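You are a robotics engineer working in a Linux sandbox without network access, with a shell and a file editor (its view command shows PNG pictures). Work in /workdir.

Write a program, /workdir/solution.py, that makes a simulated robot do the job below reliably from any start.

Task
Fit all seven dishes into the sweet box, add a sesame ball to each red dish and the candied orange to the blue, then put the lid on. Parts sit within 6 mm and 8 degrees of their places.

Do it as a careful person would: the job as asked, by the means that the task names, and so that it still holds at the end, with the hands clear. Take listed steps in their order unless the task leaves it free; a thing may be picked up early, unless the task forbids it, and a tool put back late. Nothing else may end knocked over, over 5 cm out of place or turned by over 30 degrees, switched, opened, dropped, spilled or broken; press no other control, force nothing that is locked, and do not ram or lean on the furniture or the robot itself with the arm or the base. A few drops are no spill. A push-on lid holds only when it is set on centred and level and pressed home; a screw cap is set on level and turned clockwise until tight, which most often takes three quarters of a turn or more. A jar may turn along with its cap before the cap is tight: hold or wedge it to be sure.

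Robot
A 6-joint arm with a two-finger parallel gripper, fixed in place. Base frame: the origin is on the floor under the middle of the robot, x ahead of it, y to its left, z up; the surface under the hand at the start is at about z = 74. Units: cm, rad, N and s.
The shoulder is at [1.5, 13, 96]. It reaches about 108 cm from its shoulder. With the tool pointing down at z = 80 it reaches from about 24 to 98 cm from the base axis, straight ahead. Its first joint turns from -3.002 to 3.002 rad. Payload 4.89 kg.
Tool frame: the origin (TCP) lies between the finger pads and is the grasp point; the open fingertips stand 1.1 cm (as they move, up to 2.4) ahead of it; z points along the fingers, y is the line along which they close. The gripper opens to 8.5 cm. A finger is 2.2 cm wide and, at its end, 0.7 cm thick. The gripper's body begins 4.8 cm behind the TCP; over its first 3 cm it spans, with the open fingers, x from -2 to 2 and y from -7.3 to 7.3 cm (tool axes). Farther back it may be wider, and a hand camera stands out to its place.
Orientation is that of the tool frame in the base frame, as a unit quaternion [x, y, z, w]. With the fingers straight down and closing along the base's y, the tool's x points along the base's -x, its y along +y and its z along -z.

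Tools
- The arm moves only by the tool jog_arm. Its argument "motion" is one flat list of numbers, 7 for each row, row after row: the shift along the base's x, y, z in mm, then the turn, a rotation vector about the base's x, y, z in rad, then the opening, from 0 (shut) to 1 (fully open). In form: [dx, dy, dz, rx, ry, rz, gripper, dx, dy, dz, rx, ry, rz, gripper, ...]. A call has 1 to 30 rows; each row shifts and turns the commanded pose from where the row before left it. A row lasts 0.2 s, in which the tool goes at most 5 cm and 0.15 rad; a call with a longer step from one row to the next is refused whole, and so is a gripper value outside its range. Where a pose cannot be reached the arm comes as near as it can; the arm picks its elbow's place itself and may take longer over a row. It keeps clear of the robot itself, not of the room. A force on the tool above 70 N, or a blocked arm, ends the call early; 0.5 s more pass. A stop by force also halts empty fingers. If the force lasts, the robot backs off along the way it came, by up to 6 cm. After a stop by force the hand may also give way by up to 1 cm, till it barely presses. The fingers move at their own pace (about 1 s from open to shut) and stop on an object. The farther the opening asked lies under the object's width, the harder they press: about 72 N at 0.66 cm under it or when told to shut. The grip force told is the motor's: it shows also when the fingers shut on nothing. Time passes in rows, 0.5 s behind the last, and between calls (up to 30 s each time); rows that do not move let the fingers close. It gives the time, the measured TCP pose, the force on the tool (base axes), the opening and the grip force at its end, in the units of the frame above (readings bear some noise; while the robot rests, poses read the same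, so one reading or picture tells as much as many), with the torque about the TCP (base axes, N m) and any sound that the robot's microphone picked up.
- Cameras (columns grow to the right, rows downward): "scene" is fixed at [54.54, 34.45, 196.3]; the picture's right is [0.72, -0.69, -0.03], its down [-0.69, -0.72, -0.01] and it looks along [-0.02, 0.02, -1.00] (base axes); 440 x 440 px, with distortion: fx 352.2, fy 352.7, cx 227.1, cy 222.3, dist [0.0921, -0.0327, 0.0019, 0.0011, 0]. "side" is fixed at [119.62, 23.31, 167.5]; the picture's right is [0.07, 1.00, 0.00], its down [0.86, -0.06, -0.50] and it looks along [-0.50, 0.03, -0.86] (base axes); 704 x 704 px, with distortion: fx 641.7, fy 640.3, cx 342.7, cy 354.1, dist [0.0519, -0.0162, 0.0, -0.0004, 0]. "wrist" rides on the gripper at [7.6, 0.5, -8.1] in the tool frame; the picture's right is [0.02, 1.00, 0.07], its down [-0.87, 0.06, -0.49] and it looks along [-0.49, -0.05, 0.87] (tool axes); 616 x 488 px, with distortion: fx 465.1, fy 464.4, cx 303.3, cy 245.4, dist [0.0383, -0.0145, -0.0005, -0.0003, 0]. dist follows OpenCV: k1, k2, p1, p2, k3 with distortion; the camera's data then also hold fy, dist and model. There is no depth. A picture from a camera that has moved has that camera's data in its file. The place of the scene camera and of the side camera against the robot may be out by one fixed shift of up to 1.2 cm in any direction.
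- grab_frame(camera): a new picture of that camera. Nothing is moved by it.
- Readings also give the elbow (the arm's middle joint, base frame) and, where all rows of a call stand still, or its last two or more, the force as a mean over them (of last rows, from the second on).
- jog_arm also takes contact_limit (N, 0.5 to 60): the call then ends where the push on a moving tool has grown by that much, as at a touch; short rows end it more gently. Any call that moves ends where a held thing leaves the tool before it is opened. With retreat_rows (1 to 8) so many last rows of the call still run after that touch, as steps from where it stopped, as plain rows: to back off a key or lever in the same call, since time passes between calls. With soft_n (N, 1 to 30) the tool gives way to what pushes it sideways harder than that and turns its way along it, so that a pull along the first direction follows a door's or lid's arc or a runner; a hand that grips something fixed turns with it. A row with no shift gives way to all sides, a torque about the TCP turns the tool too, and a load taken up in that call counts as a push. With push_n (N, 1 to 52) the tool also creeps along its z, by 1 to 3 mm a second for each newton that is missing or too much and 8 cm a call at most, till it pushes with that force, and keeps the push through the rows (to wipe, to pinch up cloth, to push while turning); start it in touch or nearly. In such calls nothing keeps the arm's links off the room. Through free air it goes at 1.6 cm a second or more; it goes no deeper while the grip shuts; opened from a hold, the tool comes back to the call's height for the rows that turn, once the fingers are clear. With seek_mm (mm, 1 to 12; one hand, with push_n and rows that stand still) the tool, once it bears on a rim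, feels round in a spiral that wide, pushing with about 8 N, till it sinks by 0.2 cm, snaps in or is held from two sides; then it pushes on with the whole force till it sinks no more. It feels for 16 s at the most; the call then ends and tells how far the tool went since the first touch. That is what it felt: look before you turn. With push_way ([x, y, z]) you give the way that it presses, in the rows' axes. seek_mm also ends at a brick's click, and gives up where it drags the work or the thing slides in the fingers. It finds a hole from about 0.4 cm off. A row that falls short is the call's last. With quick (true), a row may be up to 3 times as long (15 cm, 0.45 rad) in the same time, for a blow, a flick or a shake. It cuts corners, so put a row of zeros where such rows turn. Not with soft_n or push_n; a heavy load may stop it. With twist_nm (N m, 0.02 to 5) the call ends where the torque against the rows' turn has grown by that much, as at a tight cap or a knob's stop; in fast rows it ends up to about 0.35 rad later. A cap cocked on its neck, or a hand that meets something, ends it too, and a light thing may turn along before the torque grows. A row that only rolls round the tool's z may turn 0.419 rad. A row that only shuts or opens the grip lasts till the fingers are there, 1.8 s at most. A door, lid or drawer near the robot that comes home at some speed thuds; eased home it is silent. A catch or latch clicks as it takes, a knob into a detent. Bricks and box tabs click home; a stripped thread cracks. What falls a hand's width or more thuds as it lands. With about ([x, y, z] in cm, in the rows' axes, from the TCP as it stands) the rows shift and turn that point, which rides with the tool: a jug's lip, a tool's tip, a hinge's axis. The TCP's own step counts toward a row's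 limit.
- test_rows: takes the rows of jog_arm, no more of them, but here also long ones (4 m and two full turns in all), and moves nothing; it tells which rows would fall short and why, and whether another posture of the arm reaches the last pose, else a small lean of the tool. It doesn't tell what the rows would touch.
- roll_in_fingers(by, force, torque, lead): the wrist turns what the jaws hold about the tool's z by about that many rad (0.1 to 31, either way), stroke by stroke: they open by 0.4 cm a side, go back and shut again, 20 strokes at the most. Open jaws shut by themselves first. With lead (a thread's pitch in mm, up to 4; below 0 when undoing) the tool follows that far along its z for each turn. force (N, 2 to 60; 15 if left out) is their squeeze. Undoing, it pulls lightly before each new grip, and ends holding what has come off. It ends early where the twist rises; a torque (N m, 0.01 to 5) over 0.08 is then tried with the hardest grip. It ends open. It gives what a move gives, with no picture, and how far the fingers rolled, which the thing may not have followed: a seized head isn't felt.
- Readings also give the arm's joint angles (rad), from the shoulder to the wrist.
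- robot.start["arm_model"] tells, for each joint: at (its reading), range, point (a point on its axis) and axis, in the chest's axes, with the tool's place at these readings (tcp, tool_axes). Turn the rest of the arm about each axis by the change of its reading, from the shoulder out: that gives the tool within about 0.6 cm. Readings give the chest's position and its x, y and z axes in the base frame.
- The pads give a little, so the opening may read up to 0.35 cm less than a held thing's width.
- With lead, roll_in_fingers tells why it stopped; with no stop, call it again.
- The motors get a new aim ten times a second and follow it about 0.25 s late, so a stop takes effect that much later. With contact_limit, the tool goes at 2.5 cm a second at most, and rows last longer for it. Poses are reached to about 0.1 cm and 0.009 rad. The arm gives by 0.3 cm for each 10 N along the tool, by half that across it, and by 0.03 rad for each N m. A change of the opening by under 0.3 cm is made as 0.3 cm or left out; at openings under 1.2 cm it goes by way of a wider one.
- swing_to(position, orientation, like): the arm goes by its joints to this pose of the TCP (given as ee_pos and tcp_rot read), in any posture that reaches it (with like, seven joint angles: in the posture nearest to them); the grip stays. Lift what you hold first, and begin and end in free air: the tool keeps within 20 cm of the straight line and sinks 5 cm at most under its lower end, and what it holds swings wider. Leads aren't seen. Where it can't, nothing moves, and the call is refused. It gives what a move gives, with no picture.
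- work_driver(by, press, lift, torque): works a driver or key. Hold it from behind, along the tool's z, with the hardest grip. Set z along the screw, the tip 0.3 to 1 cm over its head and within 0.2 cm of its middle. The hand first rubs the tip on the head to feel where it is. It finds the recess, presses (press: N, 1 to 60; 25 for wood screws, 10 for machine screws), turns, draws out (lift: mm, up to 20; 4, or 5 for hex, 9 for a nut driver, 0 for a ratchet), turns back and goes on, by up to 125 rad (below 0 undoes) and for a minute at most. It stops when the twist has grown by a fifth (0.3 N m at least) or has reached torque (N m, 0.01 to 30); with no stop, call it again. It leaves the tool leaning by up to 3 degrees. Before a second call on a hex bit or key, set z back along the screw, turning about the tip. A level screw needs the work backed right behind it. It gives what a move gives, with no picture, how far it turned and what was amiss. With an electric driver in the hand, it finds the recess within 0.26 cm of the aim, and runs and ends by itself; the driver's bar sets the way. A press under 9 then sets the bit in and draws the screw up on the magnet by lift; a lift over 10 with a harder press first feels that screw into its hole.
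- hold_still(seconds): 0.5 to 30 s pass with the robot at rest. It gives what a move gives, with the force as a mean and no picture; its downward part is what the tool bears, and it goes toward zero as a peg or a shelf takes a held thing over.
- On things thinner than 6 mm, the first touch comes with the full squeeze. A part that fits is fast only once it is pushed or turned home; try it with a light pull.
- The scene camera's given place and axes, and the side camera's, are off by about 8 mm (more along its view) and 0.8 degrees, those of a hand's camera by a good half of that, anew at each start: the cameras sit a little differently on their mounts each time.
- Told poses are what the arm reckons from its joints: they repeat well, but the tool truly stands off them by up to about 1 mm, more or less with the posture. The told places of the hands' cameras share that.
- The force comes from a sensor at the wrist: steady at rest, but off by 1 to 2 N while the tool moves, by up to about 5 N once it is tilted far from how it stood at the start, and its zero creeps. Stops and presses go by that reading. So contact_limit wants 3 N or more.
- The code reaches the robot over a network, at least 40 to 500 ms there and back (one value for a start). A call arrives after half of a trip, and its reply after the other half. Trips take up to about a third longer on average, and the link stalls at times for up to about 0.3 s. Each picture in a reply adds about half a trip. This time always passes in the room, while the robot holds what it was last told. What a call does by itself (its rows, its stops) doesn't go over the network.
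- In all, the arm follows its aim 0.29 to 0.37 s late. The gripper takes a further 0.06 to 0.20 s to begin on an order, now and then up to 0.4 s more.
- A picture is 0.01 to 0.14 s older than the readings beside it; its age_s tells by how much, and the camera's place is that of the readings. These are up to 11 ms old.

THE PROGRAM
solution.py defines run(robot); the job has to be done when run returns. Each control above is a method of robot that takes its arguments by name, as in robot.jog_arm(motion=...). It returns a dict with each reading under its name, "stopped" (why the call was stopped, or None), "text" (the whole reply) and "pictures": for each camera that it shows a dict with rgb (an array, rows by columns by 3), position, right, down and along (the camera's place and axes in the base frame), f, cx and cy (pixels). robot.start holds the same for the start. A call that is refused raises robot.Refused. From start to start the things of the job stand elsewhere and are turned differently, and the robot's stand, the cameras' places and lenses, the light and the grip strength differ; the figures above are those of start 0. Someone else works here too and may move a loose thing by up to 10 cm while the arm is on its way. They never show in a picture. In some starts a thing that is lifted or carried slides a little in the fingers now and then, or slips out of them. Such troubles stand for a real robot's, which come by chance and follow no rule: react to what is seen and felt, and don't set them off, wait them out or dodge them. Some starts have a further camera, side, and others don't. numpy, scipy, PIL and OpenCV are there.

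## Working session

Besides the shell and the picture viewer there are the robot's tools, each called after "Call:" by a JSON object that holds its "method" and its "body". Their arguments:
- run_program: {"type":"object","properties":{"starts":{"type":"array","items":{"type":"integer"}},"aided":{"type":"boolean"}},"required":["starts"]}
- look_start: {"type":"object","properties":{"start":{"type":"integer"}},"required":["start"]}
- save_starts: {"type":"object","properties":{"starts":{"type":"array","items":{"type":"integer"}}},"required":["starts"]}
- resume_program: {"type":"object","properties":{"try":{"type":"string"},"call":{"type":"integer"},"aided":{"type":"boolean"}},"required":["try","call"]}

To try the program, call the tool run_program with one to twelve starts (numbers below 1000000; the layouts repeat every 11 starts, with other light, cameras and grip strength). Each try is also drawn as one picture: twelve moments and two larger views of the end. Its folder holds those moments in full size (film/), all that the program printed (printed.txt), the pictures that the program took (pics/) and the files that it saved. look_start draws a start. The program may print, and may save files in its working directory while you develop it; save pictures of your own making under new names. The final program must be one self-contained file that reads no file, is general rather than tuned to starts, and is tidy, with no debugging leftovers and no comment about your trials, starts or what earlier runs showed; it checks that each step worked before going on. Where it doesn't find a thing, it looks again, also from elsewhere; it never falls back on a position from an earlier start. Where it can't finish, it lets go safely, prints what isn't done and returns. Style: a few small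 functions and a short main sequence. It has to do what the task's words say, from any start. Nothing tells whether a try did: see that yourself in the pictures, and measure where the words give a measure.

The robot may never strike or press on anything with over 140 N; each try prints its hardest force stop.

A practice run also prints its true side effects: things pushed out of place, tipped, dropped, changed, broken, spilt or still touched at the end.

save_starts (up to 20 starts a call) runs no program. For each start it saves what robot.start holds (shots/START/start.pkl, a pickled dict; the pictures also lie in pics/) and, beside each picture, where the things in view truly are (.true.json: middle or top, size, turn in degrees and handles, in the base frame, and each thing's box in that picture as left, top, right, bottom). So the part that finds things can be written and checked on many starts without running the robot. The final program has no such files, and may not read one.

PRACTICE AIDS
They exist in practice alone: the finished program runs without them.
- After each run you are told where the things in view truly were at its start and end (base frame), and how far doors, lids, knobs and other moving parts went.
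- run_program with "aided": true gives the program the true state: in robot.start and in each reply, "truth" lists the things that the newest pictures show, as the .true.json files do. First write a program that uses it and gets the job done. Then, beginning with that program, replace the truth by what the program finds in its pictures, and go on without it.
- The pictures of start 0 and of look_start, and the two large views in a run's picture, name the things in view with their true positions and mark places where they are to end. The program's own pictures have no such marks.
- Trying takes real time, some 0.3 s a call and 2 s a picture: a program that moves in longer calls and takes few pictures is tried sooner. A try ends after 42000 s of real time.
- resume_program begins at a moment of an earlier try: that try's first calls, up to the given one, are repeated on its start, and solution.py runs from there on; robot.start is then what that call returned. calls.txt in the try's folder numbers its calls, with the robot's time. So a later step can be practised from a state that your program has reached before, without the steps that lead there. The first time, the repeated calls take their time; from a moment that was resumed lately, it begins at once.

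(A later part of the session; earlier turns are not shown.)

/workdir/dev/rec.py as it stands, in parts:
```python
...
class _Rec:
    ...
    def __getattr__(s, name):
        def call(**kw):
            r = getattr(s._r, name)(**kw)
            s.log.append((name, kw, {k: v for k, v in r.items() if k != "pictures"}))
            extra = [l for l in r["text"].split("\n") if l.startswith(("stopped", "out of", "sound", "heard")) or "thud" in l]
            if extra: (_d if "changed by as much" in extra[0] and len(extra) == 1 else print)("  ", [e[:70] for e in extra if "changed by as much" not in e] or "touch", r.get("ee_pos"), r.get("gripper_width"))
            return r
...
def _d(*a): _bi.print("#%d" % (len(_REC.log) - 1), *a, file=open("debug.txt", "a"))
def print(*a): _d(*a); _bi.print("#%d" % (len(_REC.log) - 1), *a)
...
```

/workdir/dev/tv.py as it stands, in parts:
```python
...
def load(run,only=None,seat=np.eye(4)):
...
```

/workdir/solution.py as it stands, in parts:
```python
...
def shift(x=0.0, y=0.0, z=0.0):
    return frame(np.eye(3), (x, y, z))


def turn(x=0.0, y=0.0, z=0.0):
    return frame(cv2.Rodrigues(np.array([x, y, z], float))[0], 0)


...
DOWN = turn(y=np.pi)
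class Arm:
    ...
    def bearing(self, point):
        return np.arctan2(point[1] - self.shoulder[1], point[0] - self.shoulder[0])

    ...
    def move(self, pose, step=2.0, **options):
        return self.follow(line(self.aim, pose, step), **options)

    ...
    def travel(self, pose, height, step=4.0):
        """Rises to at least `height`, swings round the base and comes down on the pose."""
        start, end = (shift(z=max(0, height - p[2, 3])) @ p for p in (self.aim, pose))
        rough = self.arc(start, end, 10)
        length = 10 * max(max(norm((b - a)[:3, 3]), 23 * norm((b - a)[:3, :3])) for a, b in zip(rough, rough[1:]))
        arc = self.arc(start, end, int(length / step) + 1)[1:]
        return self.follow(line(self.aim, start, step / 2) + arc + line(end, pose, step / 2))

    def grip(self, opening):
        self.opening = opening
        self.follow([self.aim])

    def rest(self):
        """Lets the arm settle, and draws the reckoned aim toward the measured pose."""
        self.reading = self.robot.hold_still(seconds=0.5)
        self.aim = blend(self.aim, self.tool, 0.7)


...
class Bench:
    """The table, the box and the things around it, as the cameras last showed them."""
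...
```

Call:
{"method": "run_program", "body": {"starts": [102,103,104,105,107,109], "aided": true}}

```text
start 102: the program ran to its end; ended at 1633 s after 779 calls; force stops 0; side effects: sweet ball broken; picture: runs/013_start102/film.png
truly, at the start (base frame, cm): large dish middle [86.9, -8.3, 75.0], turned 102.0 degrees; large dish middle [106.1, 6.9, 75.0], turned 175.0 degrees; medium dish middle [102.3, 32.0, 75.0], turned 123.0 degrees; small dish middle [49.3, 47.7, 75.0], turned -98.0 degrees; small dish middle [41.0, 59.3, 75.0], turned 4.0 degrees; square dish middle [80.7, 13.8, 75.0], turned -46.0 degrees; slanted dish middle [90.3, 26.6, 75.0], turned -65.0 degrees; sesame ball middle [61.9, 4.1, 75.2], turned -103.0 degrees; sesame ball middle [53.1, 23.2, 75.2], turned 136.0 degrees; candied orange middle [37.5, 69.8, 74.4], turned 54.0 degrees; box lid middle [59.6, 68.1, 77.0], turned 175.0 degrees; sweet box middle [68.9, 40.3, 74.6], turned -67.0 degrees
truly, at the end (base frame, cm): large dish middle [67.2, 44.7, 75.8], turned -158.0 degrees; large dish middle [73.3, 42.1, 75.8], turned 112.0 degrees; medium dish middle [65.1, 31.1, 75.8], turned 158.0 degrees; small dish middle [60.3, 41.9, 75.8], turned -67.0 degrees; small dish middle [69.8, 38.1, 75.8], turned 22.0 degrees; square dish middle [64.6, 38.5, 75.8], turned -23.0 degrees; slanted dish middle [73.8, 34.7, 75.8], turned 23.0 degrees; sesame ball middle [62.3, 4.7, 75.2], turned -104.0 degrees; sesame ball middle [53.1, 23.2, 75.2], turned 136.0 degrees; candied orange middle [37.5, 69.8, 74.4], turned 54.0 degrees; box lid middle [59.6, 68.1, 77.0], turned 175.0 degrees; sweet box middle [68.9, 40.3, 74.6], turned -67.0 degrees
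#179 inner small dish: it is no longer where it was
#416    ['stopped in row 1: the held thing left the tool; the commanded pose is '] [61.93, 4.14, 76.65] 3.48
#420    ['stopped in row 1: the held thing left the tool; the commanded pose is '] [61.93, 4.13, 76.67] 3.48
#424    ['stopped in row 1: the held thing left the tool; the commanded pose is '] [61.91, 4.13, 76.72] 3.44
#431 first sesame ball: it is not in the fingers
#479 first sesame ball: it is not in the fingers
#521    ['stopped in row 1: the held thing left the tool; the commanded pose is '] [61.99, 4.24, 76.63] 3.77
#528 first sesame ball: it is not in the fingers
#570    ['stopped in row 1: the held thing left the tool; the commanded pose is '] [62.05, 4.33, 76.69] 3.4
#577 first sesame ball: it is not in the fingers
#628 first sesame ball: it is not in the fingers
#670    ['stopped in row 1: the held thing left the tool; the commanded pose is '] [62.16, 4.51, 76.7] 3.51
#677 first sesame ball: it is not in the fingers
#725 first sesame ball: it is not in the fingers
#773 first sesame ball: it is not in the fingers
#779 Stopped, as the first sesame ball cannot be put in its place. Not done: first sesame ball, second sesame ball, candied orange, lid.

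start 103: the program ran to its end; ended at 930 s after 582 calls; force stops 0; side effects: sweet ball broken; picture: runs/013_start103/film.png
truly, at the start (base frame, cm): large dish middle [72.3, 29.4, 75.0], turned 71.0 degrees; large dish middle [70.2, 59.6, 75.0], turned -151.0 degrees; medium dish middle [42.5, 77.3, 75.0], turned -76.0 degrees; small dish middle [29.0, 31.6, 75.0], turned 83.0 degrees; small dish middle [51.9, 74.4, 75.0], turned -102.0 degrees; square dish middle [54.0, 29.4, 75.0], turned 155.0 degrees; slanted dish middle [58.8, 48.3, 75.0], turned -158.0 degrees; sesame ball middle [12.6, 53.6, 75.2], turned 1.0 degrees; sesame ball middle [-0.8, 47.8, 75.2], turned 48.0 degrees; candied orange middle [-12.5, 84.9, 74.3], turned 10.0 degrees; box lid middle [9.2, 82.9, 77.2], turned 107.0 degrees; sweet box middle [33.4, 55.3, 74.5], turned -18.0 degrees
truly, at the end (base frame, cm): large dish middle [35.0, 60.4, 75.8], turned 162.0 degrees; large dish middle [28.3, 56.9, 75.8], turned -108.0 degrees; medium dish middle [38.3, 45.7, 75.8], turned -153.0 degrees; small dish middle [26.0, 49.2, 75.8], turned -18.0 degrees; small dish middle [35.9, 54.6, 75.8], turned 72.0 degrees; square dish middle [31.8, 50.4, 75.8], turned -153.0 degrees; slanted dish middle [41.5, 55.3, 75.8], turned -108.0 degrees; sesame ball middle [27.3, 57.2, 76.4], turned -74.0 degrees; sesame ball middle [35.3, 61.4, 76.4], turned 75.0 degrees; candied orange middle [-12.5, 84.9, 74.3], turned 10.0 degrees; box lid middle [9.2, 82.9, 77.2], turned 107.0 degrees; sweet box middle [33.4, 55.3, 74.5], turned -18.0 degrees
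#378    ['stopped in row 1: the held thing left the tool; the commanded pose is '] [-0.79, 47.78, 76.4] 3.96
#446    ['stopped in row 1: the held thing left the tool; the commanded pose is '] [35.35, 61.6, 77.28] 3.6
#453 second sesame ball: it is not in the fingers
#582 Stopped, as no ball part is to be seen. Not done: second sesame ball, candied orange, lid.

start 104: the program ran to its end; ended at 1019 s after 594 calls; force stops 0; side effects: none; picture: runs/013_start104/film.png
truly, at the start (base frame, cm): large dish middle [62.4, 61.0, 76.1], turned 125.0 degrees; large dish middle [88.6, 36.1, 76.1], turned 69.0 degrees; medium dish middle [60.3, 23.1, 76.1], turned 122.0 degrees; small dish middle [4.1, 79.1, 76.1], turned 37.0 degrees; small dish middle [11.5, 44.1, 76.1], turned 16.0 degrees; square dish middle [74.5, 14.8, 76.1], turned 79.0 degrees; slanted dish middle [66.4, 31.4, 76.1], turned 167.0 degrees; sesame ball middle [23.6, 36.2, 76.3], turned -48.0 degrees; sesame ball middle [49.9, 25.2, 76.3], turned -18.0 degrees; candied orange middle [8.3, 50.4, 75.5], turned -29.0 degrees; box lid middle [27.6, 76.0, 78.1], turned 128.0 degrees; sweet box middle [39.3, 51.2, 75.6], turned -53.0 degrees
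truly, at the end (base frame, cm): large dish middle [43.1, 54.0, 76.8], turned 126.0 degrees; large dish middle [36.4, 55.0, 76.8], turned -143.0 degrees; medium dish middle [37.9, 41.6, 76.8], turned 172.0 degrees; small dish middle [40.8, 49.1, 76.8], turned 37.0 degrees; small dish middle [30.8, 50.6, 76.8], turned -53.0 degrees; square dish middle [35.7, 48.4, 76.8], turned 172.0 degrees; slanted dish middle [45.4, 46.9, 76.8], turned -143.0 degrees; sesame ball middle [43.9, 54.6, 77.4], turned -71.0 degrees; sesame ball middle [35.8, 55.7, 77.4], turned 52.0 degrees; candied orange middle [35.7, 48.5, 76.6], turned -72.0 degrees; box lid middle [39.2, 51.2, 78.8], turned 127.0 degrees; sweet box middle [39.3, 51.2, 75.6], turned -53.0 degrees
#117 second red dish: it is no longer where it was
#313 outer small dish: it does not go down into its place
#361 outer small dish: it does not go down into its place
#542    ['stopped in row 1: the held thing left the tool; the commanded pose is '] [8.22, 50.42, 77.67] 3.71
#594 The box is packed and closed.

start 105: the program ran to its end; ended at 900 s after 545 calls; force stops 0; side effects: none; picture: runs/013_start105/film.png
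truly, at the start (base frame, cm): large dish middle [96.8, 18.4, 75.0], turned 17.0 degrees; large dish middle [93.9, 38.6, 75.0], turned 55.0 degrees; medium dish middle [79.1, 50.0, 75.0], turned 152.0 degrees; small dish middle [35.3, 50.6, 75.0], turned -51.0 degrees; small dish middle [22.6, 66.1, 75.0], turned -42.0 degrees; square dish middle [76.2, 6.1, 75.0], turned -53.0 degrees; slanted dish middle [80.3, 30.8, 75.0], turned -82.0 degrees; sesame ball middle [45.5, 25.2, 75.2], turned -102.0 degrees; sesame ball middle [13.5, 77.3, 75.2], turned -23.0 degrees; candied orange middle [27.0, 50.6, 74.4], turned -132.0 degrees; box lid middle [52.8, 76.9, 77.1], turned -108.0 degrees; sweet box middle [60.4, 45.4, 74.5], turned 4.0 degrees
truly, at the end (base frame, cm): large dish middle [60.0, 50.3, 75.8], turned -175.0 degrees; large dish middle [65.3, 45.7, 75.8], turned 95.0 degrees; medium dish middle [53.6, 37.4, 75.8], turned 139.0 degrees; small dish middle [52.3, 49.9, 75.8], turned -86.0 degrees; small dish middle [60.5, 42.7, 75.8], turned 5.0 degrees; square dish middle [55.4, 44.9, 75.8], turned -40.0 degrees; slanted dish middle [63.5, 38.2, 75.8], turned -176.0 degrees; sesame ball middle [66.5, 45.8, 76.4], turned -139.0 degrees; sesame ball middle [60.0, 51.4, 76.4], turned 24.0 degrees; candied orange middle [55.4, 45.0, 75.6], turned 176.0 degrees; box lid middle [60.4, 45.3, 77.9], turned -86.0 degrees; sweet box middle [60.4, 45.4, 74.5], turned 4.0 degrees
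#450    ['stopped in row 1: the held thing left the tool; the commanded pose is '] [27.05, 50.63, 76.44] 3.92
#457    ['stopped in row 1: the held thing left the tool; the commanded pose is '] [27.04, 50.61, 77.28] 3.89
#461 candied orange: the arm was stopped on its way
#491    ['stopped in row 1: the held thing left the tool; the commanded pose is '] [27.1, 50.67, 76.45] 3.81
#545 The box is packed and closed.

start 107: the program ran to its end; ended at 1039 s after 607 calls; force stops 0; side effects: none; picture: runs/013_start107/film.png
truly, at the start (base frame, cm): large dish middle [89.1, 50.0, 76.2], turned -14.0 degrees; large dish middle [92.8, 3.6, 76.2], turned -177.0 degrees; medium dish middle [68.6, -0.3, 76.2], turned -169.0 degrees; small dish middle [67.3, 14.0, 76.2], turned -142.0 degrees; small dish middle [37.4, 35.7, 76.2], turned 5.0 degrees; square dish middle [46.7, 42.1, 76.2], turned 8.0 degrees; slanted dish middle [80.8, 19.4, 76.2], turned -83.0 degrees; sesame ball middle [51.3, 24.4, 76.4], turned 144.0 degrees; sesame ball middle [29.2, 62.0, 76.4], turned -7.0 degrees; candied orange middle [26.2, 50.5, 75.5], turned 48.0 degrees; box lid middle [65.0, 67.8, 78.3], turned -56.0 degrees; sweet box middle [66.7, 33.6, 75.7], turned -54.0 degrees
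truly, at the end (base frame, cm): large dish middle [71.0, 36.7, 77.0], turned 126.0 degrees; large dish middle [63.6, 37.7, 77.0], turned -144.0 degrees; medium dish middle [65.2, 23.2, 77.0], turned 171.0 degrees; small dish middle [68.3, 31.6, 77.0], turned 36.0 degrees; small dish middle [57.5, 33.0, 77.0], turned -54.0 degrees; square dish middle [62.8, 30.6, 77.0], turned -9.0 degrees; slanted dish middle [73.3, 28.9, 77.0], turned 36.0 degrees; sesame ball middle [71.9, 37.4, 77.6], turned 122.0 degrees; sesame ball middle [63.0, 38.6, 77.6], turned -105.0 degrees; candied orange middle [62.8, 30.6, 76.7], turned 39.0 degrees; box lid middle [66.7, 33.7, 79.1], turned -54.0 degrees; sweet box middle [66.7, 33.6, 75.7], turned -54.0 degrees
#82 first red dish: it is no longer where it was
#330 outer small dish: it does not go down into its place
#378 outer small dish: it does not go down into its place
#607 The box is packed and closed.

start 109: the program ran to its end; ended at 1332 s after 695 calls; force stops 0; side effects: sweet candied broken; sweet lid went on too early; picture: runs/013_start109/film.png
truly, at the start (base frame, cm): large dish middle [78.5, 65.0, 76.1], turned -52.0 degrees; large dish middle [94.3, 45.8, 76.1], turned -123.0 degrees; medium dish middle [41.3, 37.0, 76.1], turned -23.0 degrees; small dish middle [67.9, 19.4, 76.1], turned -110.0 degrees; small dish middle [24.8, 66.2, 76.1], turned 105.0 degrees; square dish middle [89.4, 23.4, 76.1], turned -17.0 degrees; slanted dish middle [81.2, 37.6, 76.1], turned -29.0 degrees; sesame ball middle [12.6, 73.0, 76.3], turned -10.0 degrees; sesame ball middle [21.7, 89.5, 76.3], turned 6.0 degrees; candied orange middle [33.1, 51.7, 75.4], turned -168.0 degrees; box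 lid middle [41.5, 80.4, 78.3], turned 55.0 degrees; sweet box middle [55.9, 51.1, 75.6], turned -46.0 degrees
truly, at the end (base frame, cm): large dish middle [52.1, 55.1, 76.9], turned -136.0 degrees; large dish middle [59.7, 54.7, 76.9], turned 133.0 degrees; medium dish middle [55.6, 40.3, 76.9], turned 178.0 degrees; small dish middle [46.3, 49.5, 76.9], turned -47.0 degrees; small dish middle [57.7, 49.0, 76.9], turned 43.0 degrees; square dish middle [52.1, 47.6, 76.9], turned -2.0 degrees; slanted dish middle [63.1, 47.3, 76.9], turned 43.0 degrees; sesame ball middle [60.5, 55.5, 77.5], turned -12.0 degrees; sesame ball middle [51.3, 55.9, 77.5], turned -63.0 degrees; candied orange middle [52.1, 47.6, 76.7], turned 178.0 degrees; box lid middle [47.9, 85.1, 78.3], turned 54.0 degrees; sweet box middle [55.9, 51.2, 75.6], turned -46.0 degrees
#496    ['stopped in row 1: the held thing left the tool; the commanded pose is '] [12.64, 73.02, 77.58] 4.43
#695 Stopped, as no orange part is to be seen. Not done: candied orange, lid.
```

```bash
cd /workdir/runs; for r in 013_start10{2,3,4,5,7,9}; do echo "== $r"; grep -E 'sesame|candied|pinch|grip [34]' $r/debug.txt | head -46 | sed -E 's/^#[0-9]+ +pinch //; s/ at \[.*//' | awk '{ if ($0 ~ /^#/ && $0 !~ /grip/) printf "\n%s: ", $0; else printf "%s | ", $0 }' | cut -c1-260; echo; done; cd ../dev; python3 - <<'E'
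from tv import *
for r,rg in (('013_start102',range(400,431)),):
    log=pickle.load(open(f'../runs/{r}/log.pkl','rb'))
    for i in rg:
        n,k,x=log[i]
        if n!='grab_frame': print(i,n[:3],'%.2f'%(k['motion'][-1]*8.5) if 'motion' in k else '',x['time'],x['ee_pos'][2],x['gripper_width'],x['gripper_force'],x['ft_force'][2],(x['stopped'] or '')[:20],end=' | ')
E
```

```text
== 013_start102

#389 first sesame ball: 4.01 3.96 0.0 | 3.92 3.89 0.0 | 3.83 3.89 0.1 | 3.74 3.77 0.1 | 3.64 3.74 0.7 | 3.57 3.63 0.9 | 3.49 3.55 0.3 | 3.41 3.48 0.9 | 3.33 3.44 1.5 | 3.27 4.22 0.0 | #428     grip 3.59 0.0 3.96 | 
#431 first sesame ball: it is not in the fingers: 
#443 first sesame ball: 4.01 4.03 0.1 | 3.92 3.92 0.1 | 3.83 3.85 0.1 | 3.74 3.74 0.0 | 3.65 3.63 0.1 | 3.56 3.51 0.2 | 3.47 3.44 0.5 | 3.38 3.4 0.7 | 3.31 3.4 1.4 | #476     grip 3.66 0.1 3.96 | 
#479 first sesame ball: it is not in the fingers: 
#491 first sesame ball: 4.01 4.0 0.0 | 3.92 3.89 0.1 | 3.83 3.89 0.1 | 3.74 3.81 0.1 | 3.65 3.66 0.1 | 3.56 3.59 0.1 | 3.46 3.48 0.0 | 3.37 3.44 0.5 | 3.29 3.37 2.0 | #525     grip 3.63 0.1 3.96 | 
#528 first sesame ball: it is not in the fingers: 
#540 first sesame ball: 4.01 4.03 0.0 | 3.92 3.92 0.0 | 3.83 3.85 0.1 | 3.74 3.74 0.0 | 3.64 3.63 0.1 | 3.55 3.51 0.0 | 3.46 3.44 0.7 | 3.38 3.44 0.1 | 

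== 013_start103

#317 first sesame ball: 4.39 4.4 0.1 | 4.30 4.32 0.2 | 4.21 4.28 1.5 | 4.15 4.24 3.2 | #334     grip 4.24 3.0 4.34 | 
#357 second sesame ball: 4.39 4.4 0.4 | 4.31 4.28 0.1 | 4.21 4.2 0.0 | 4.12 4.12 1.0 | 4.05 4.12 0.7 | 3.97 4.0 0.0 | 3.88 3.88 0.0 | 3.79 3.8 0.4 | 3.70 3.76 3.0 | #390     grip 3.76 2.9 4.34 | 
#413 second sesame ball: 4.39 4.4 0.0 | 4.30 4.32 0.1 | 4.21 4.24 0.1 | 4.11 4.12 0.1 | 4.02 4.04 0.1 | 3.93 3.92 0.0 | 3.84 3.84 0.4 | 3.75 3.8 2.0 | 3.71 3.8 1.4 | 3.64 3.64 0.0 | #450     grip 4.0 0.0 4.34 | 
#453 second sesame ball: it is not in the fingers: 
#582 Stopped, as no ball part is to be seen. Not done: second sesame ball, candied orange, lid.: 

== 013_start104

#441 first sesame ball: 3.98 4.01 0.1 | 3.89 3.88 0.0 | 3.80 3.81 0.1 | 3.71 3.77 1.7 | 3.65 3.77 3.6 | #461     grip 3.77 3.3 3.93 | 
#484 second sesame ball: 3.98 4.01 0.0 | 3.89 3.88 0.0 | 3.80 3.81 0.1 | 3.70 3.71 0.7 | 3.63 3.71 3.1 | #504     grip 3.71 1.9 3.93 | 
#527 candied orange: 3.83 3.88 0.0 | 3.74 3.81 0.0 | 3.64 3.77 1.3 | 3.58 3.71 3.3 | #545     grip 3.71 2.8 3.78 | 

== 013_start105

#345 first sesame ball: 4.19 4.23 0.1 | 4.10 4.12 0.0 | 4.00 4.03 0.1 | 3.91 3.95 0.8 | 3.84 3.92 2.3 | 3.80 3.92 3.3 | #368     grip 3.92 3.0 4.14 | 
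#392 second sesame ball: 4.19 4.23 0.0 | 4.10 4.12 0.1 | 4.00 4.03 0.2 | 3.92 3.95 0.6 | 3.84 3.92 2.5 | 3.80 3.89 2.8 | #415     grip 3.89 3.0 4.14 | 
#438 candied orange: 4.03 4.09 0.0 | 3.94 4.0 0.5 | 3.85 3.95 1.3 | 3.79 3.89 3.3 | #456     grip 3.89 3.3 3.98 | 
#461 candied orange: the arm was stopped on its way: 
#473 candied orange: 4.03 4.0 0.0 | 3.94 3.92 0.2 | 3.85 3.89 2.1 | 3.80 3.89 1.3 | 3.74 3.81 1.7 | 3.68 3.81 3.5 | #497     grip 3.81 3.4 3.98 | 

== 013_start107

#458 first sesame ball: 4.29 4.33 0.1 | 4.20 4.26 0.1 | 4.11 4.22 1.5 | 4.05 4.14 3.2 | #475     grip 4.14 3.9 4.24 | 
#499 second sesame ball: 4.29 4.29 0.0 | 4.20 4.22 0.9 | 4.12 4.14 2.2 | 4.08 4.14 1.9 | 4.03 4.14 3.1 | #519     grip 4.14 4.2 4.24 | 
#542 candied orange: 4.13 4.14 0.1 | 4.03 4.07 0.9 | 3.96 4.03 1.7 | 3.91 3.99 3.5 | #559     grip 3.99 3.7 4.08 | #589     grip 3.0 89.4 3.01 | 

== 013_start109

#438 first sesame ball: 4.42 4.43 0.1 | 4.33 4.33 0.1 | 4.24 4.24 0.0 | 4.15 4.16 1.5 | 4.09 4.16 3.1 | #458     grip 4.16 3.0 4.37 | 
#481 second sesame ball: 4.42 4.41 0.0 | 4.33 4.33 0.9 | 4.26 4.33 0.6 | 4.18 4.24 1.9 | 4.12 4.2 3.1 | #502     grip 4.2 2.5 4.37 | 
#526 candied orange: 4.25 4.24 0.0 | 4.16 4.16 1.0 | 4.09 4.16 0.3 | 4.00 4.03 0.1 | 3.91 3.97 0.0 | 3.82 3.84 0.0 | 3.72 3.8 1.7 | 3.67 3.76 3.2 | #555     grip 3.76 3.4 4.20 | 
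#695 Stopped, as no orange part is to be seen. Not done: candied orange, lid.: 

400 jog 4.28 879.8 76.64 4.29 0.1 0.8  | 401 jog 3.83 881.3 76.64 3.89 0.1 0.6  | 402 hol  882.9 76.64 3.89 0.1 0.7  | 403 jog 4.19 884.9 76.64 4.14 0.1 0.5  | 404 jog 3.74 886.5 76.64 3.77 0.0 0.9  | 405 hol  888.0 76.64 3.77 0.1 0.6  | 406 jog 4.09 890.1 76.64 4.07 0.0 0.4  | 407 jog 3.64 891.6 76.65 3.74 0.2 0.5  | 408 hol  893.1 76.65 3.74 0.7 0.6  | 409 jog 4.02 895.2 76.64 4.0 0.1 0.6  | 410 jog 3.57 896.8 76.67 3.48 21.7 1.3  | 411 hol  898.3 76.67 3.63 0.9 0.5  | 412 jog 3.94 900.4 76.67 3.92 0.1 0.7  | 413 jog 3.49 901.8 76.71 3.37 20.4 1.5  | 414 hol  903.3 76.62 3.55 0.3 0.8  | 415 jog 3.86 905.4 76.62 3.89 0.2 1.2  | 416 jog 3.41 907.7 76.65 3.48 0.3 1.0 stopped in row 1: th | 417 hol  909.3 76.65 3.48 0.7 0.7  | 418 hol  910.7 76.65 3.48 0.9 0.7  | 419 jog 3.78 912.8 76.65 3.81 0.0 1.1  | 420 jog 3.33 915.0 76.67 3.48 2.4 0.9 stopped in row 1: th | 421 hol  916.5 76.7 3.44 1.8 0.8  | 422 hol  918.0 76.7 3.44 1.5 0.9  | 423 jog 3.72 920.0 76.71 3.74 0.2 1.1  | 424 jog 3.27 922.5 76.72 3.44 3.1 1.0 stopped in row 1: th | 425 hol  924.0 76.75 4.14 0.1 1.1  | 426 hol  925.4 76.75 4.22 0.0 1.0  | 427 jog 3.63 927.0 76.67 3.59 0.0 0.7  | 428 hol  928.5 76.67 3.59 0.0 1.2  | 429 jog 4.23 930.1 76.67 4.22 0.1 1.1  | 430 jog 4.23 932.3 79.22 4.22 0.1 -0.2  | 
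```

```bash
cd /workdir/dev; cat > pin.py <<'E'
from tv import *
def show(r,a,b):
    log=pickle.load(open(f'../runs/{r}/log.pkl','rb')); print(r,end=': ')
    for i in range(a,b):
        n,k,x=log[i]
        if n!='grab_frame': print(('\n  %d c%.2f:'%(i,k['motion'][-1]*8.5) if 'motion' in k else '')+' %.2f/%.1f'%(x['gripper_width'],x['gripper_force'])+('!' if x['stopped'] else ''),end='')
    print()
if __name__=='__main__':
  for f in sorted(glob.glob('../runs/01[1-9]_*/log.pkl')):
    log=pickle.load(open(f,'rb'))
    print(f[8:20],[(i,x['gripper_width'],x['gripper_force']) for i,(n,k,x) in enumerate(log) if n!='grab_frame' and 3.25<x['gripper_width']<5 and x['gripper_force']>4.6])
E
python3 pin.py; python3 -c "
from pin import *
show('013_start103',362,394); show('013_start109',530,556); show('013_start105',443,461)" | tr -d '\n' | sed 's/013_/\n013_/g'; python3 -c "
import pickle
log=pickle.load(open('../runs/013_start102/log.pkl','rb')); print(log[410][2]['text'][:400]); print([t for t in log[411][2]['truth'] if 'ball' in t['name']])"
```

```text
011_start100 []
012_start101 [(340, 4.12, 4.9)]
012_start106 [(525, 3.98, 4.7)]
012_start111 [(424, 3.73, 4.8), (425, 3.73, 4.7)]
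013_start102 [(410, 3.48, 21.7), (413, 3.37, 20.4)]
013_start103 []
013_start104 []
013_start105 [(454, 3.75, 24.3)]
013_start107 []
013_start109 [(541, 3.72, 37.1)]

013_start103:   362 c5.74: 5.80/0.0  363 c4.39: 4.40/0.3 4.40/0.4  365 c4.76: 4.80/0.0  366 c4.31: 4.28/0.1 4.28/0.1  368 c4.66: 4.68/0.2  369 c4.21: 4.20/0.1 4.20/0.0  371 c4.57: 4.60/0.0  372 c4.12: 4.12/0.7 4.12/1.0  374 c4.50: 4.48/0.1  375 c4.05: 4.12/1.1 4.12/0.7  377 c4.42: 4.40/0.1  378 c3.97: 3.96/0.1! 4.00/0.0 4.00/0.0  381 c4.33: 4.40/0.0  382 c3.88: 3.88/0.1 3.88/0.0  384 c4.24: 4.28/0.4  385 c3.79: 3.80/1.1 3.80/0.4  387 c4.15: 4.20/0.0  388 c3.70: 3.76/2.6 3.76/3.0 3.76/2.9  391 c3.70: 3.76/2.9 3.76/2.6
013_start109:   530 c5.70: 5.71/0.1  531 c5.70: 5.71/0.1  532 c4.25: 4.24/0.0 4.24/0.0  534 c4.61: 4.64/0.0  535 c4.16: 4.16/1.2 4.16/1.0  537 c4.54: 4.56/0.1  538 c4.09: 4.16/1.1 4.16/0.3  540 c4.45: 4.47/0.0  541 c4.00: 3.72/37.1 4.03/0.1  543 c4.36: 4.37/0.1  544 c3.91: 3.97/0.1 3.97/0.0  546 c4.27: 4.24/0.0  547 c3.82: 3.84/0.0 3.84/0.0  549 c4.17: 4.16/0.0  550 c3.72: 3.80/1.7 3.80/1.7  552 c4.12: 4.16/0.0  553 c3.67: 3.76/3.3 3.76/3.2 3.76/3.4
013_start105:   443 c5.48: 5.49/0.1  444 c4.03: 4.09/0.0 4.09/0.0  446 c4.39: 4.37/0.0  447 c3.94: 4.00/0.9 4.00/0.5  449 c4.30: 4.28/0.1  450 c3.85: 3.92/1.0! 3.95/1.1 3.95/1.3  453 c4.24: 4.20/0.1  454 c3.79: 3.75/24.3 3.89/3.3 3.89/3.3  457 c3.79: 3.89/3.1! 3.89/3.5  459 c4.11: 4.17/0.1  460 c4.11: 4.17/0.0time: 896.8
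ee_pos: [61.9, 4.12, 76.67]
tcp_rot: [0.275, 0.961, 0.0, -0.001]
ft_force: [0.2, 0.0, 1.3]
mean force: [0.47, -0.25, 0.95]
ft_torque: [0.03, 0.04, 0.02]
gripper_width: 3.48
gripper_force: 21.7
joint angles: [-0.168, 0.531, 0.0, 1.984, 2.515, 1.571, 0.389]
elbow: [27.3, -2.89, 132.71]
joints allow a turn about the tool's z of: [2.618, -3.316]
chest position: [0.01, 0.0, 96.0]
chest axes
[{'name': 'sesame ball', 'centre': [61.9, 4.2, 75.2], 'size': [3.9, 3.7, 3.4], 'yaw': -104.0, 'tilt': 0, 'foot_top_z': [73.5, 76.9]}, {'name': 'sesame ball', 'centre': [53.1, 23.2, 75.2], 'size': [3.9, 3.7, 3.4], 'yaw': 136.0, 'tilt': 0, 'foot_top_z': [73.5, 76.9]}]
```

```bash
cd /workdir/dev; cat > exp_grip.py <<'E'
def run(robot):
    b = Bench(robot); a = b.arm
    out = []
    for step in (0.36, 0.45, 0.55, 0.7):
        for k in range(8):
            c = 4.0 - 0.013 * k
            a.grip(c + step); w0 = a.width - c - step; a.grip(c); out.append("%d,%d" % (100 * w0, 100 * (a.width - c)))
        out.append("\n")
    _d(" ".join(out))
    T = [t for t in robot.start["truth"] if t["name"] in ("sesame ball", "candied orange")]
    for t, step in zip(T, (0.45, 0.9, 0.62)):
        z = t["foot_top_z"][0]; p = shift(*t["centre"][:2], z + 0.8 + 2.3) @ turn(z=a.bearing(t["centre"])) @ DOWN
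        a.opening = 5.5; a.travel(p, z + 15); a.rest(); out = []
        c = t["size"][0] - 0.05
        for k in range(30):
            a.grip(c + step); a.grip(c); s = "%.2f: %.2f/%.1f%s" % (c, a.width, a.squeeze, "!" if _REC.log[-1][0] == "hold_still" else ""); a.rest(); out.append(s + " %.2f/%.1f" % (a.width, a.squeeze))
            if a.squeeze < 4: c -= 0.025
        _d(t["name"], t["size"], step, " | ".join(out))
        a.grip(5.5); a.move(shift(z=12) @ a.aim)
E
cat ../src/[1-5]*.py exp_grip.py rec.py | sed 's/else print)/else _d)/' > ../solution.py
```

```text
(no output)
```

Call:
{"method": "run_program", "body": {"starts": [102,109], "aided": true}}

```text
start 102: the program ran to its end; ended at 615 s after 357 calls; force stops 0; side effects: sweet ball broken; picture: runs/014_start102/film.png
truly, at the start (base frame, cm): large dish middle [86.9, -8.3, 75.0], turned 102.0 degrees; large dish middle [106.1, 6.9, 75.0], turned 175.0 degrees; medium dish middle [102.3, 32.0, 75.0], turned 123.0 degrees; small dish middle [49.3, 47.7, 75.0], turned -98.0 degrees; small dish middle [41.0, 59.3, 75.0], turned 4.0 degrees; square dish middle [80.7, 13.8, 75.0], turned -46.0 degrees; slanted dish middle [90.3, 26.6, 75.0], turned -65.0 degrees; sesame ball middle [61.9, 4.1, 75.2], turned -103.0 degrees; sesame ball middle [53.1, 23.2, 75.2], turned 136.0 degrees; candied orange middle [37.5, 69.8, 74.4], turned 54.0 degrees; box lid middle [59.6, 68.1, 77.0], turned 175.0 degrees; sweet box middle [68.9, 40.3, 74.6], turned -67.0 degrees
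truly, at the end (base frame, cm): large dish middle [86.9, -8.3, 75.0], turned 102.0 degrees; large dish middle [106.1, 6.9, 75.0], turned 175.0 degrees; medium dish middle [102.3, 32.0, 75.0], turned 123.0 degrees; small dish middle [49.3, 47.7, 75.0], turned -98.0 degrees; small dish middle [41.0, 59.3, 75.0], turned 4.0 degrees; square dish middle [80.7, 13.8, 75.0], turned -46.0 degrees; slanted dish middle [90.3, 26.6, 75.0], turned -65.0 degrees; sesame ball middle [61.9, 4.0, 75.2], turned -104.0 degrees; sesame ball middle [53.1, 23.2, 75.2], turned 137.0 degrees; candied orange middle [37.5, 69.8, 74.4], turned 53.0 degrees; box lid middle [59.6, 68.1, 77.0], turned 175.0 degrees

start 109: the program ran to its end; ended at 507 s after 356 calls; force stops 0; side effects: sweet ball broken; sweet ball broken; sweet candied broken; picture: runs/014_start109/film.png
truly, at the start (base frame, cm): large dish middle [78.5, 65.0, 76.1], turned -52.0 degrees; large dish middle [94.3, 45.8, 76.1], turned -123.0 degrees; medium dish middle [41.3, 37.0, 76.1], turned -23.0 degrees; small dish middle [67.9, 19.4, 76.1], turned -110.0 degrees; small dish middle [24.8, 66.2, 76.1], turned 105.0 degrees; square dish middle [89.4, 23.4, 76.1], turned -17.0 degrees; slanted dish middle [81.2, 37.6, 76.1], turned -29.0 degrees; sesame ball middle [12.6, 73.0, 76.3], turned -10.0 degrees; sesame ball middle [21.7, 89.5, 76.3], turned 6.0 degrees; candied orange middle [33.1, 51.7, 75.4], turned -168.0 degrees; box lid middle [41.5, 80.4, 78.3], turned 55.0 degrees; sweet box middle [55.9, 51.1, 75.6], turned -46.0 degrees
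truly, at the end (base frame, cm): large dish middle [78.5, 65.0, 76.1], turned -52.0 degrees; large dish middle [94.3, 45.8, 76.1], turned -123.0 degrees; medium dish middle [41.3, 37.0, 76.1], turned -23.0 degrees; small dish middle [67.9, 19.4, 76.1], turned -110.0 degrees; small dish middle [24.8, 66.2, 76.1], turned 105.0 degrees; square dish middle [89.4, 23.4, 76.1], turned -17.0 degrees; slanted dish middle [81.2, 37.6, 76.1], turned -29.0 degrees; sesame ball middle [12.5, 73.0, 76.3], turned -11.0 degrees; sesame ball middle [21.6, 89.5, 76.3], turned 6.0 degrees; candied orange middle [33.0, 51.8, 75.4], turned -168.0 degrees; box lid middle [41.5, 80.4, 78.3], turned 55.0 degrees; sweet box middle [55.9, 51.1, 75.6], turned -46.0 degrees
```

```bash
cd /workdir/runs; grep -hv 'stopped in' 014_*/debug.txt
```

```text
#65 4,0 5,1 6,2 -3,3 -1,5 0,6 0,-3 2,-1 
 3,0 4,1 -2,2 -1,3 0,5 1,6 2,-3 4,-1 
 3,0 5,1 6,2 -3,3 -1,5 0,6 0,-3 2,-1 
 -3,0 -2,1 -1,2 0,3 1,5 2,6 3,-3 -1,-1 

#165 sesame ball [3.9, 3.7, 3.4] 0.45 3.85: 3.89/0.0 3.89/0.1 | 3.83: 3.89/0.0 3.89/0.0 | 3.80: 3.77/0.0 3.77/0.1 | 3.78: 3.77/0.0 3.77/0.1 | 3.75: 3.77/0.1 3.77/0.0 | 3.73: 3.77/0.2 3.77/0.1 | 3.70: 3.74/0.4 3.74/0.9 | 3.68: 3.74/0.7 3.74/0.5 | 3.65: 3.66/1.3 3.66/0.9 | 3.63: 3.74/1.1 3.74/0.2 | 3.60: 3.66/1.2 3.66/1.1 | 3.58: 3.66/1.8 3.66/1.4 | 3.55: 3.66/2.3 3.66/2.3 | 3.53: 3.59/0.7! 3.59/1.0 | 3.50: 3.55/2.1 3.55/1.9 | 3.48: 3.55/2.1 3.55/1.9 | 3.45: 3.55/2.4 3.55/2.6 | 3.43: 3.51/1.7! 3.51/1.4 | 3.40: 3.48/1.8 3.48/2.3 | 3.38: 3.48/2.4 3.48/2.2 | 3.35: 3.48/2.7! 3.48/2.4 | 3.33: 3.44/2.8! 3.44/1.8 | 3.30: 3.29/21.2 3.26/20.4 | 3.30: 3.40/2.4! 3.40/2.2 | 3.28: 3.40/2.4 3.40/2.1 | 3.25: 3.37/2.3! 3.37/2.6 | 3.23: 3.37/3.1! 3.37/2.5 | 3.20: 4.07/0.1! 3.33/2.4 | 3.18: 3.29/4.8 3.29/4.3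 | 3.18: 3.33/3.8 3.33/3.7
#260 sesame ball [3.9, 3.7, 3.4] 0.9 3.85: 3.89/0.0 3.89/0.0 | 3.83: 3.89/0.1 3.89/0.0 | 3.80: 3.77/0.0 3.77/0.1 | 3.78: 3.77/0.0 3.77/0.0 | 3.75: 3.77/0.0 3.77/0.1 | 3.73: 3.77/0.1 3.77/0.1 | 3.70: 3.74/1.2 3.74/0.8 | 3.68: 3.77/0.4 3.77/0.1 | 3.65: 3.74/1.3 3.74/1.1 | 3.63: 3.74/1.8 3.74/2.0 | 3.60: 3.74/2.4 3.74/1.9 | 3.58: 3.66/2.4 3.66/2.4 | 3.55: 3.66/2.3 3.66/2.1 | 3.53: 3.66/2.8! 3.66/3.1 | 3.50: 3.63/4.9 3.63/5.0 | 3.50: 3.66/3.5 3.66/3.3 | 3.48: 3.63/4.6 3.63/4.6 | 3.48: 3.63/5.0 3.63/5.5 | 3.48: 3.66/3.6 3.66/3.8 | 3.45: 3.63/4.3 3.63/4.9 | 3.45: 3.63/6.0 3.63/6.1 | 3.45: 3.66/3.7 3.66/4.0 | 3.45: 3.63/4.3 3.63/4.2 | 3.45: 3.63/6.1 3.63/5.9 | 3.45: 3.66/3.8 3.66/4.1 | 3.45: 3.63/4.8 3.63/4.1 | 3.45: 3.63/5.4 3.63/5.7 | 3.45: 3.63/5.2 3.63/5.3 | 3.45: 3.63/6.4 3.63/6.0 | 3.45: 3.63/5.5 3.63/5.8
#355 candied orange [3.9, 3.9, 1.8] 0.62 3.85: 3.89/0.1 3.89/0.1 | 3.83: 3.89/0.0 3.89/0.1 | 3.80: 3.77/0.7 3.77/0.2 | 3.78: 3.77/0.0 3.77/0.0 | 3.75: 3.77/0.0 3.77/0.1 | 3.73: 3.81/0.1 3.81/0.1 | 3.70: 3.77/1.1 3.77/1.2 | 3.68: 3.74/2.1 3.74/1.9 | 3.65: 3.74/2.5 3.74/2.4 | 3.63: 3.74/2.6 3.74/1.6 | 3.60: 3.74/2.5 3.74/2.3 | 3.58: 4.51/0.2! 3.74/2.9 | 3.55: 3.66/4.6 3.66/5.0 | 3.55: 3.66/3.1 3.66/3.7 | 3.53: 3.63/5.4 3.63/5.1 | 3.53: 3.66/3.6 3.66/3.7 | 3.50: 3.66/4.6 3.66/4.2 | 3.50: 3.63/5.0 3.63/5.3 | 3.50: 3.66/5.2 3.66/5.2 | 3.50: 3.66/5.7 3.66/4.9 | 3.50: 3.66/4.9 3.66/5.4 | 3.50: 3.63/5.3 3.63/5.5 | 3.50: 3.66/5.5 3.66/5.8 | 3.50: 3.66/5.3 3.66/5.7 | 3.50: 3.63/5.6 3.66/5.1 | 3.50: 3.66/6.2 3.66/6.3 | 3.50: 3.66/5.7 3.66/5.2 | 3.50: 3.66/5.2 3.66/5.6 | 3.50: 3.66/5.3 3.66/5.2 | 3.50: 3.66/5.7 3.66/5.7
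#65 5,0 6,0 7,1 -4,2 -2,4 -1,5 0,-3 1,-1 
 1,0 3,0 -1,1 0,2 1,4 2,5 3,-3 5,-1 
 4,0 6,0 -5,1 -4,2 -2,4 -1,5 0,-3 1,-1 
 -2,0 0,0 0,1 1,2 3,4 4,5 5,-3 0,-1 

#162 sesame ball [4.4, 4.2, 3.7] 0.45 4.35: 4.41/0.1 4.41/0.1 | 4.33: 4.41/0.0 4.41/0.0 | 4.30: 4.33/0.3 4.33/0.5 | 4.27: 4.33/0.4 4.33/0.6 | 4.25: 4.33/0.2 4.33/0.5 | 4.22: 4.28/2.3 4.28/2.3 | 4.20: 4.20/6.2 4.20/7.2 | 4.20: 4.28/1.9 4.28/2.3 | 4.17: 4.20/1.0! 4.20/0.8 | 4.15: 4.20/1.1 4.20/0.5 | 4.12: 4.20/0.3 4.20/0.4 | 4.10: 4.16/2.5 4.16/2.3 | 4.07: 4.03/0.0! 4.03/0.2 | 4.05: 4.03/0.1 4.03/0.2 | 4.02: 4.03/0.1 4.03/0.1 | 4.00: 4.03/0.2 4.03/0.1 | 3.97: 3.99/1.5 3.99/1.7 | 3.95: 3.99/1.2 3.99/1.5 | 3.92: 3.99/0.9 3.99/0.6 | 3.90: 3.97/2.1 3.97/2.2 | 3.87: 3.93/2.3! 3.93/2.8 | 3.85: 3.84/7.8 3.84/8.0 | 3.85: 3.93/2.1 3.93/2.2 | 3.82: 3.93/3.8 3.93/3.4 | 3.80: 3.89/1.5! 3.89/1.4 | 3.77: 3.84/3.0 3.84/3.0 | 3.75: 3.76/1.6! 3.76/0.7 | 3.72: 3.76/0.8 3.76/1.3 | 3.70: 3.80/0.3 3.80/1.0 | 3.67: 3.76/2.6 3.76/2.0
#258 sesame ball [4.4, 4.2, 3.7] 0.9 4.35: 4.41/0.0 4.41/0.0 | 4.33: 4.33/0.0 4.33/0.1 | 4.30: 4.33/0.0 4.33/0.1 | 4.27: 4.33/0.1 4.33/0.1 | 4.25: 4.33/0.0 4.33/0.1 | 4.22: 4.20/0.0 4.20/0.1 | 4.20: 4.20/0.1 4.20/0.0 | 4.17: 4.20/0.0 4.20/0.0 | 4.15: 4.20/0.1 4.20/0.1 | 4.12: 4.16/1.2 4.16/0.8 | 4.10: 4.16/1.0 4.16/0.8 | 4.07: 4.16/0.9 4.16/0.6 | 4.05: 4.12/2.1 4.12/2.5 | 4.02: 4.12/1.3 4.12/1.5 | 4.00: 4.07/3.3 4.07/2.7 | 3.97: 4.07/4.4 4.07/4.0 | 3.97: 3.97/0.1! 3.97/0.0 | 3.95: 3.97/0.1 3.97/0.1 | 3.92: 3.97/0.0 3.97/0.0 | 3.90: 3.97/0.1 3.97/0.1 | 3.87: 3.89/0.3 3.89/0.5 | 3.85: 3.89/0.5 3.89/0.7 | 3.82: 3.89/0.1 3.89/0.4 | 3.80: 3.84/1.8 3.84/2.0 | 3.77: 3.89/1.3 3.89/1.5 | 3.75: 3.84/3.0 3.84/2.8 | 3.72: 3.76/0.0! 3.76/0.1 | 3.70: 3.76/0.5 3.76/0.0 | 3.67: 3.72/1.4 3.72/1.6 | 3.65: 3.72/0.7 3.72/1.4
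#354 candied orange [4.4, 4.4, 2.0] 0.62 4.35: 4.41/0.0 4.41/0.0 | 4.33: 4.41/0.1 4.41/0.0 | 4.30: 4.28/0.1 4.28/0.2 | 4.27: 4.28/0.0 4.28/0.0 | 4.25: 4.28/0.0 4.28/0.0 | 4.22: 4.20/0.7 4.20/0.8 | 4.20: 4.20/0.8 4.20/0.3 | 4.17: 4.20/0.4 4.20/0.3 | 4.15: 4.20/0.0 4.20/0.5 | 4.12: 4.16/0.9 4.16/1.2 | 4.10: 4.16/1.3 4.16/1.8 | 4.07: 4.12/2.5 4.12/2.4 | 4.05: 4.03/0.0! 4.03/0.1 | 4.02: 4.03/0.1 4.03/0.1 | 4.00: 4.03/0.0 4.03/0.1 | 3.97: 3.97/0.8 3.97/0.7 | 3.95: 3.97/0.2 3.97/0.7 | 3.92: 3.97/0.2 3.97/0.5 | 3.90: 3.93/1.5 3.93/1.9 | 3.87: 3.93/1.0 3.93/0.2 | 3.85: 3.93/1.0 3.93/0.8 | 3.82: 3.89/2.3 3.89/2.0 | 3.80: 3.80/0.1! 3.80/0.1 | 3.77: 3.80/0.0 3.80/0.1 | 3.75: 3.80/0.1 3.80/0.0 | 3.72: 3.72/0.6 3.72/0.5 | 3.70: 3.72/0.3 3.72/1.0 | 3.67: 3.76/0.7 3.72/0.4 | 3.65: 3.67/1.9 3.67/1.8 | 3.62: 3.72/1.3 3.72/1.5
```

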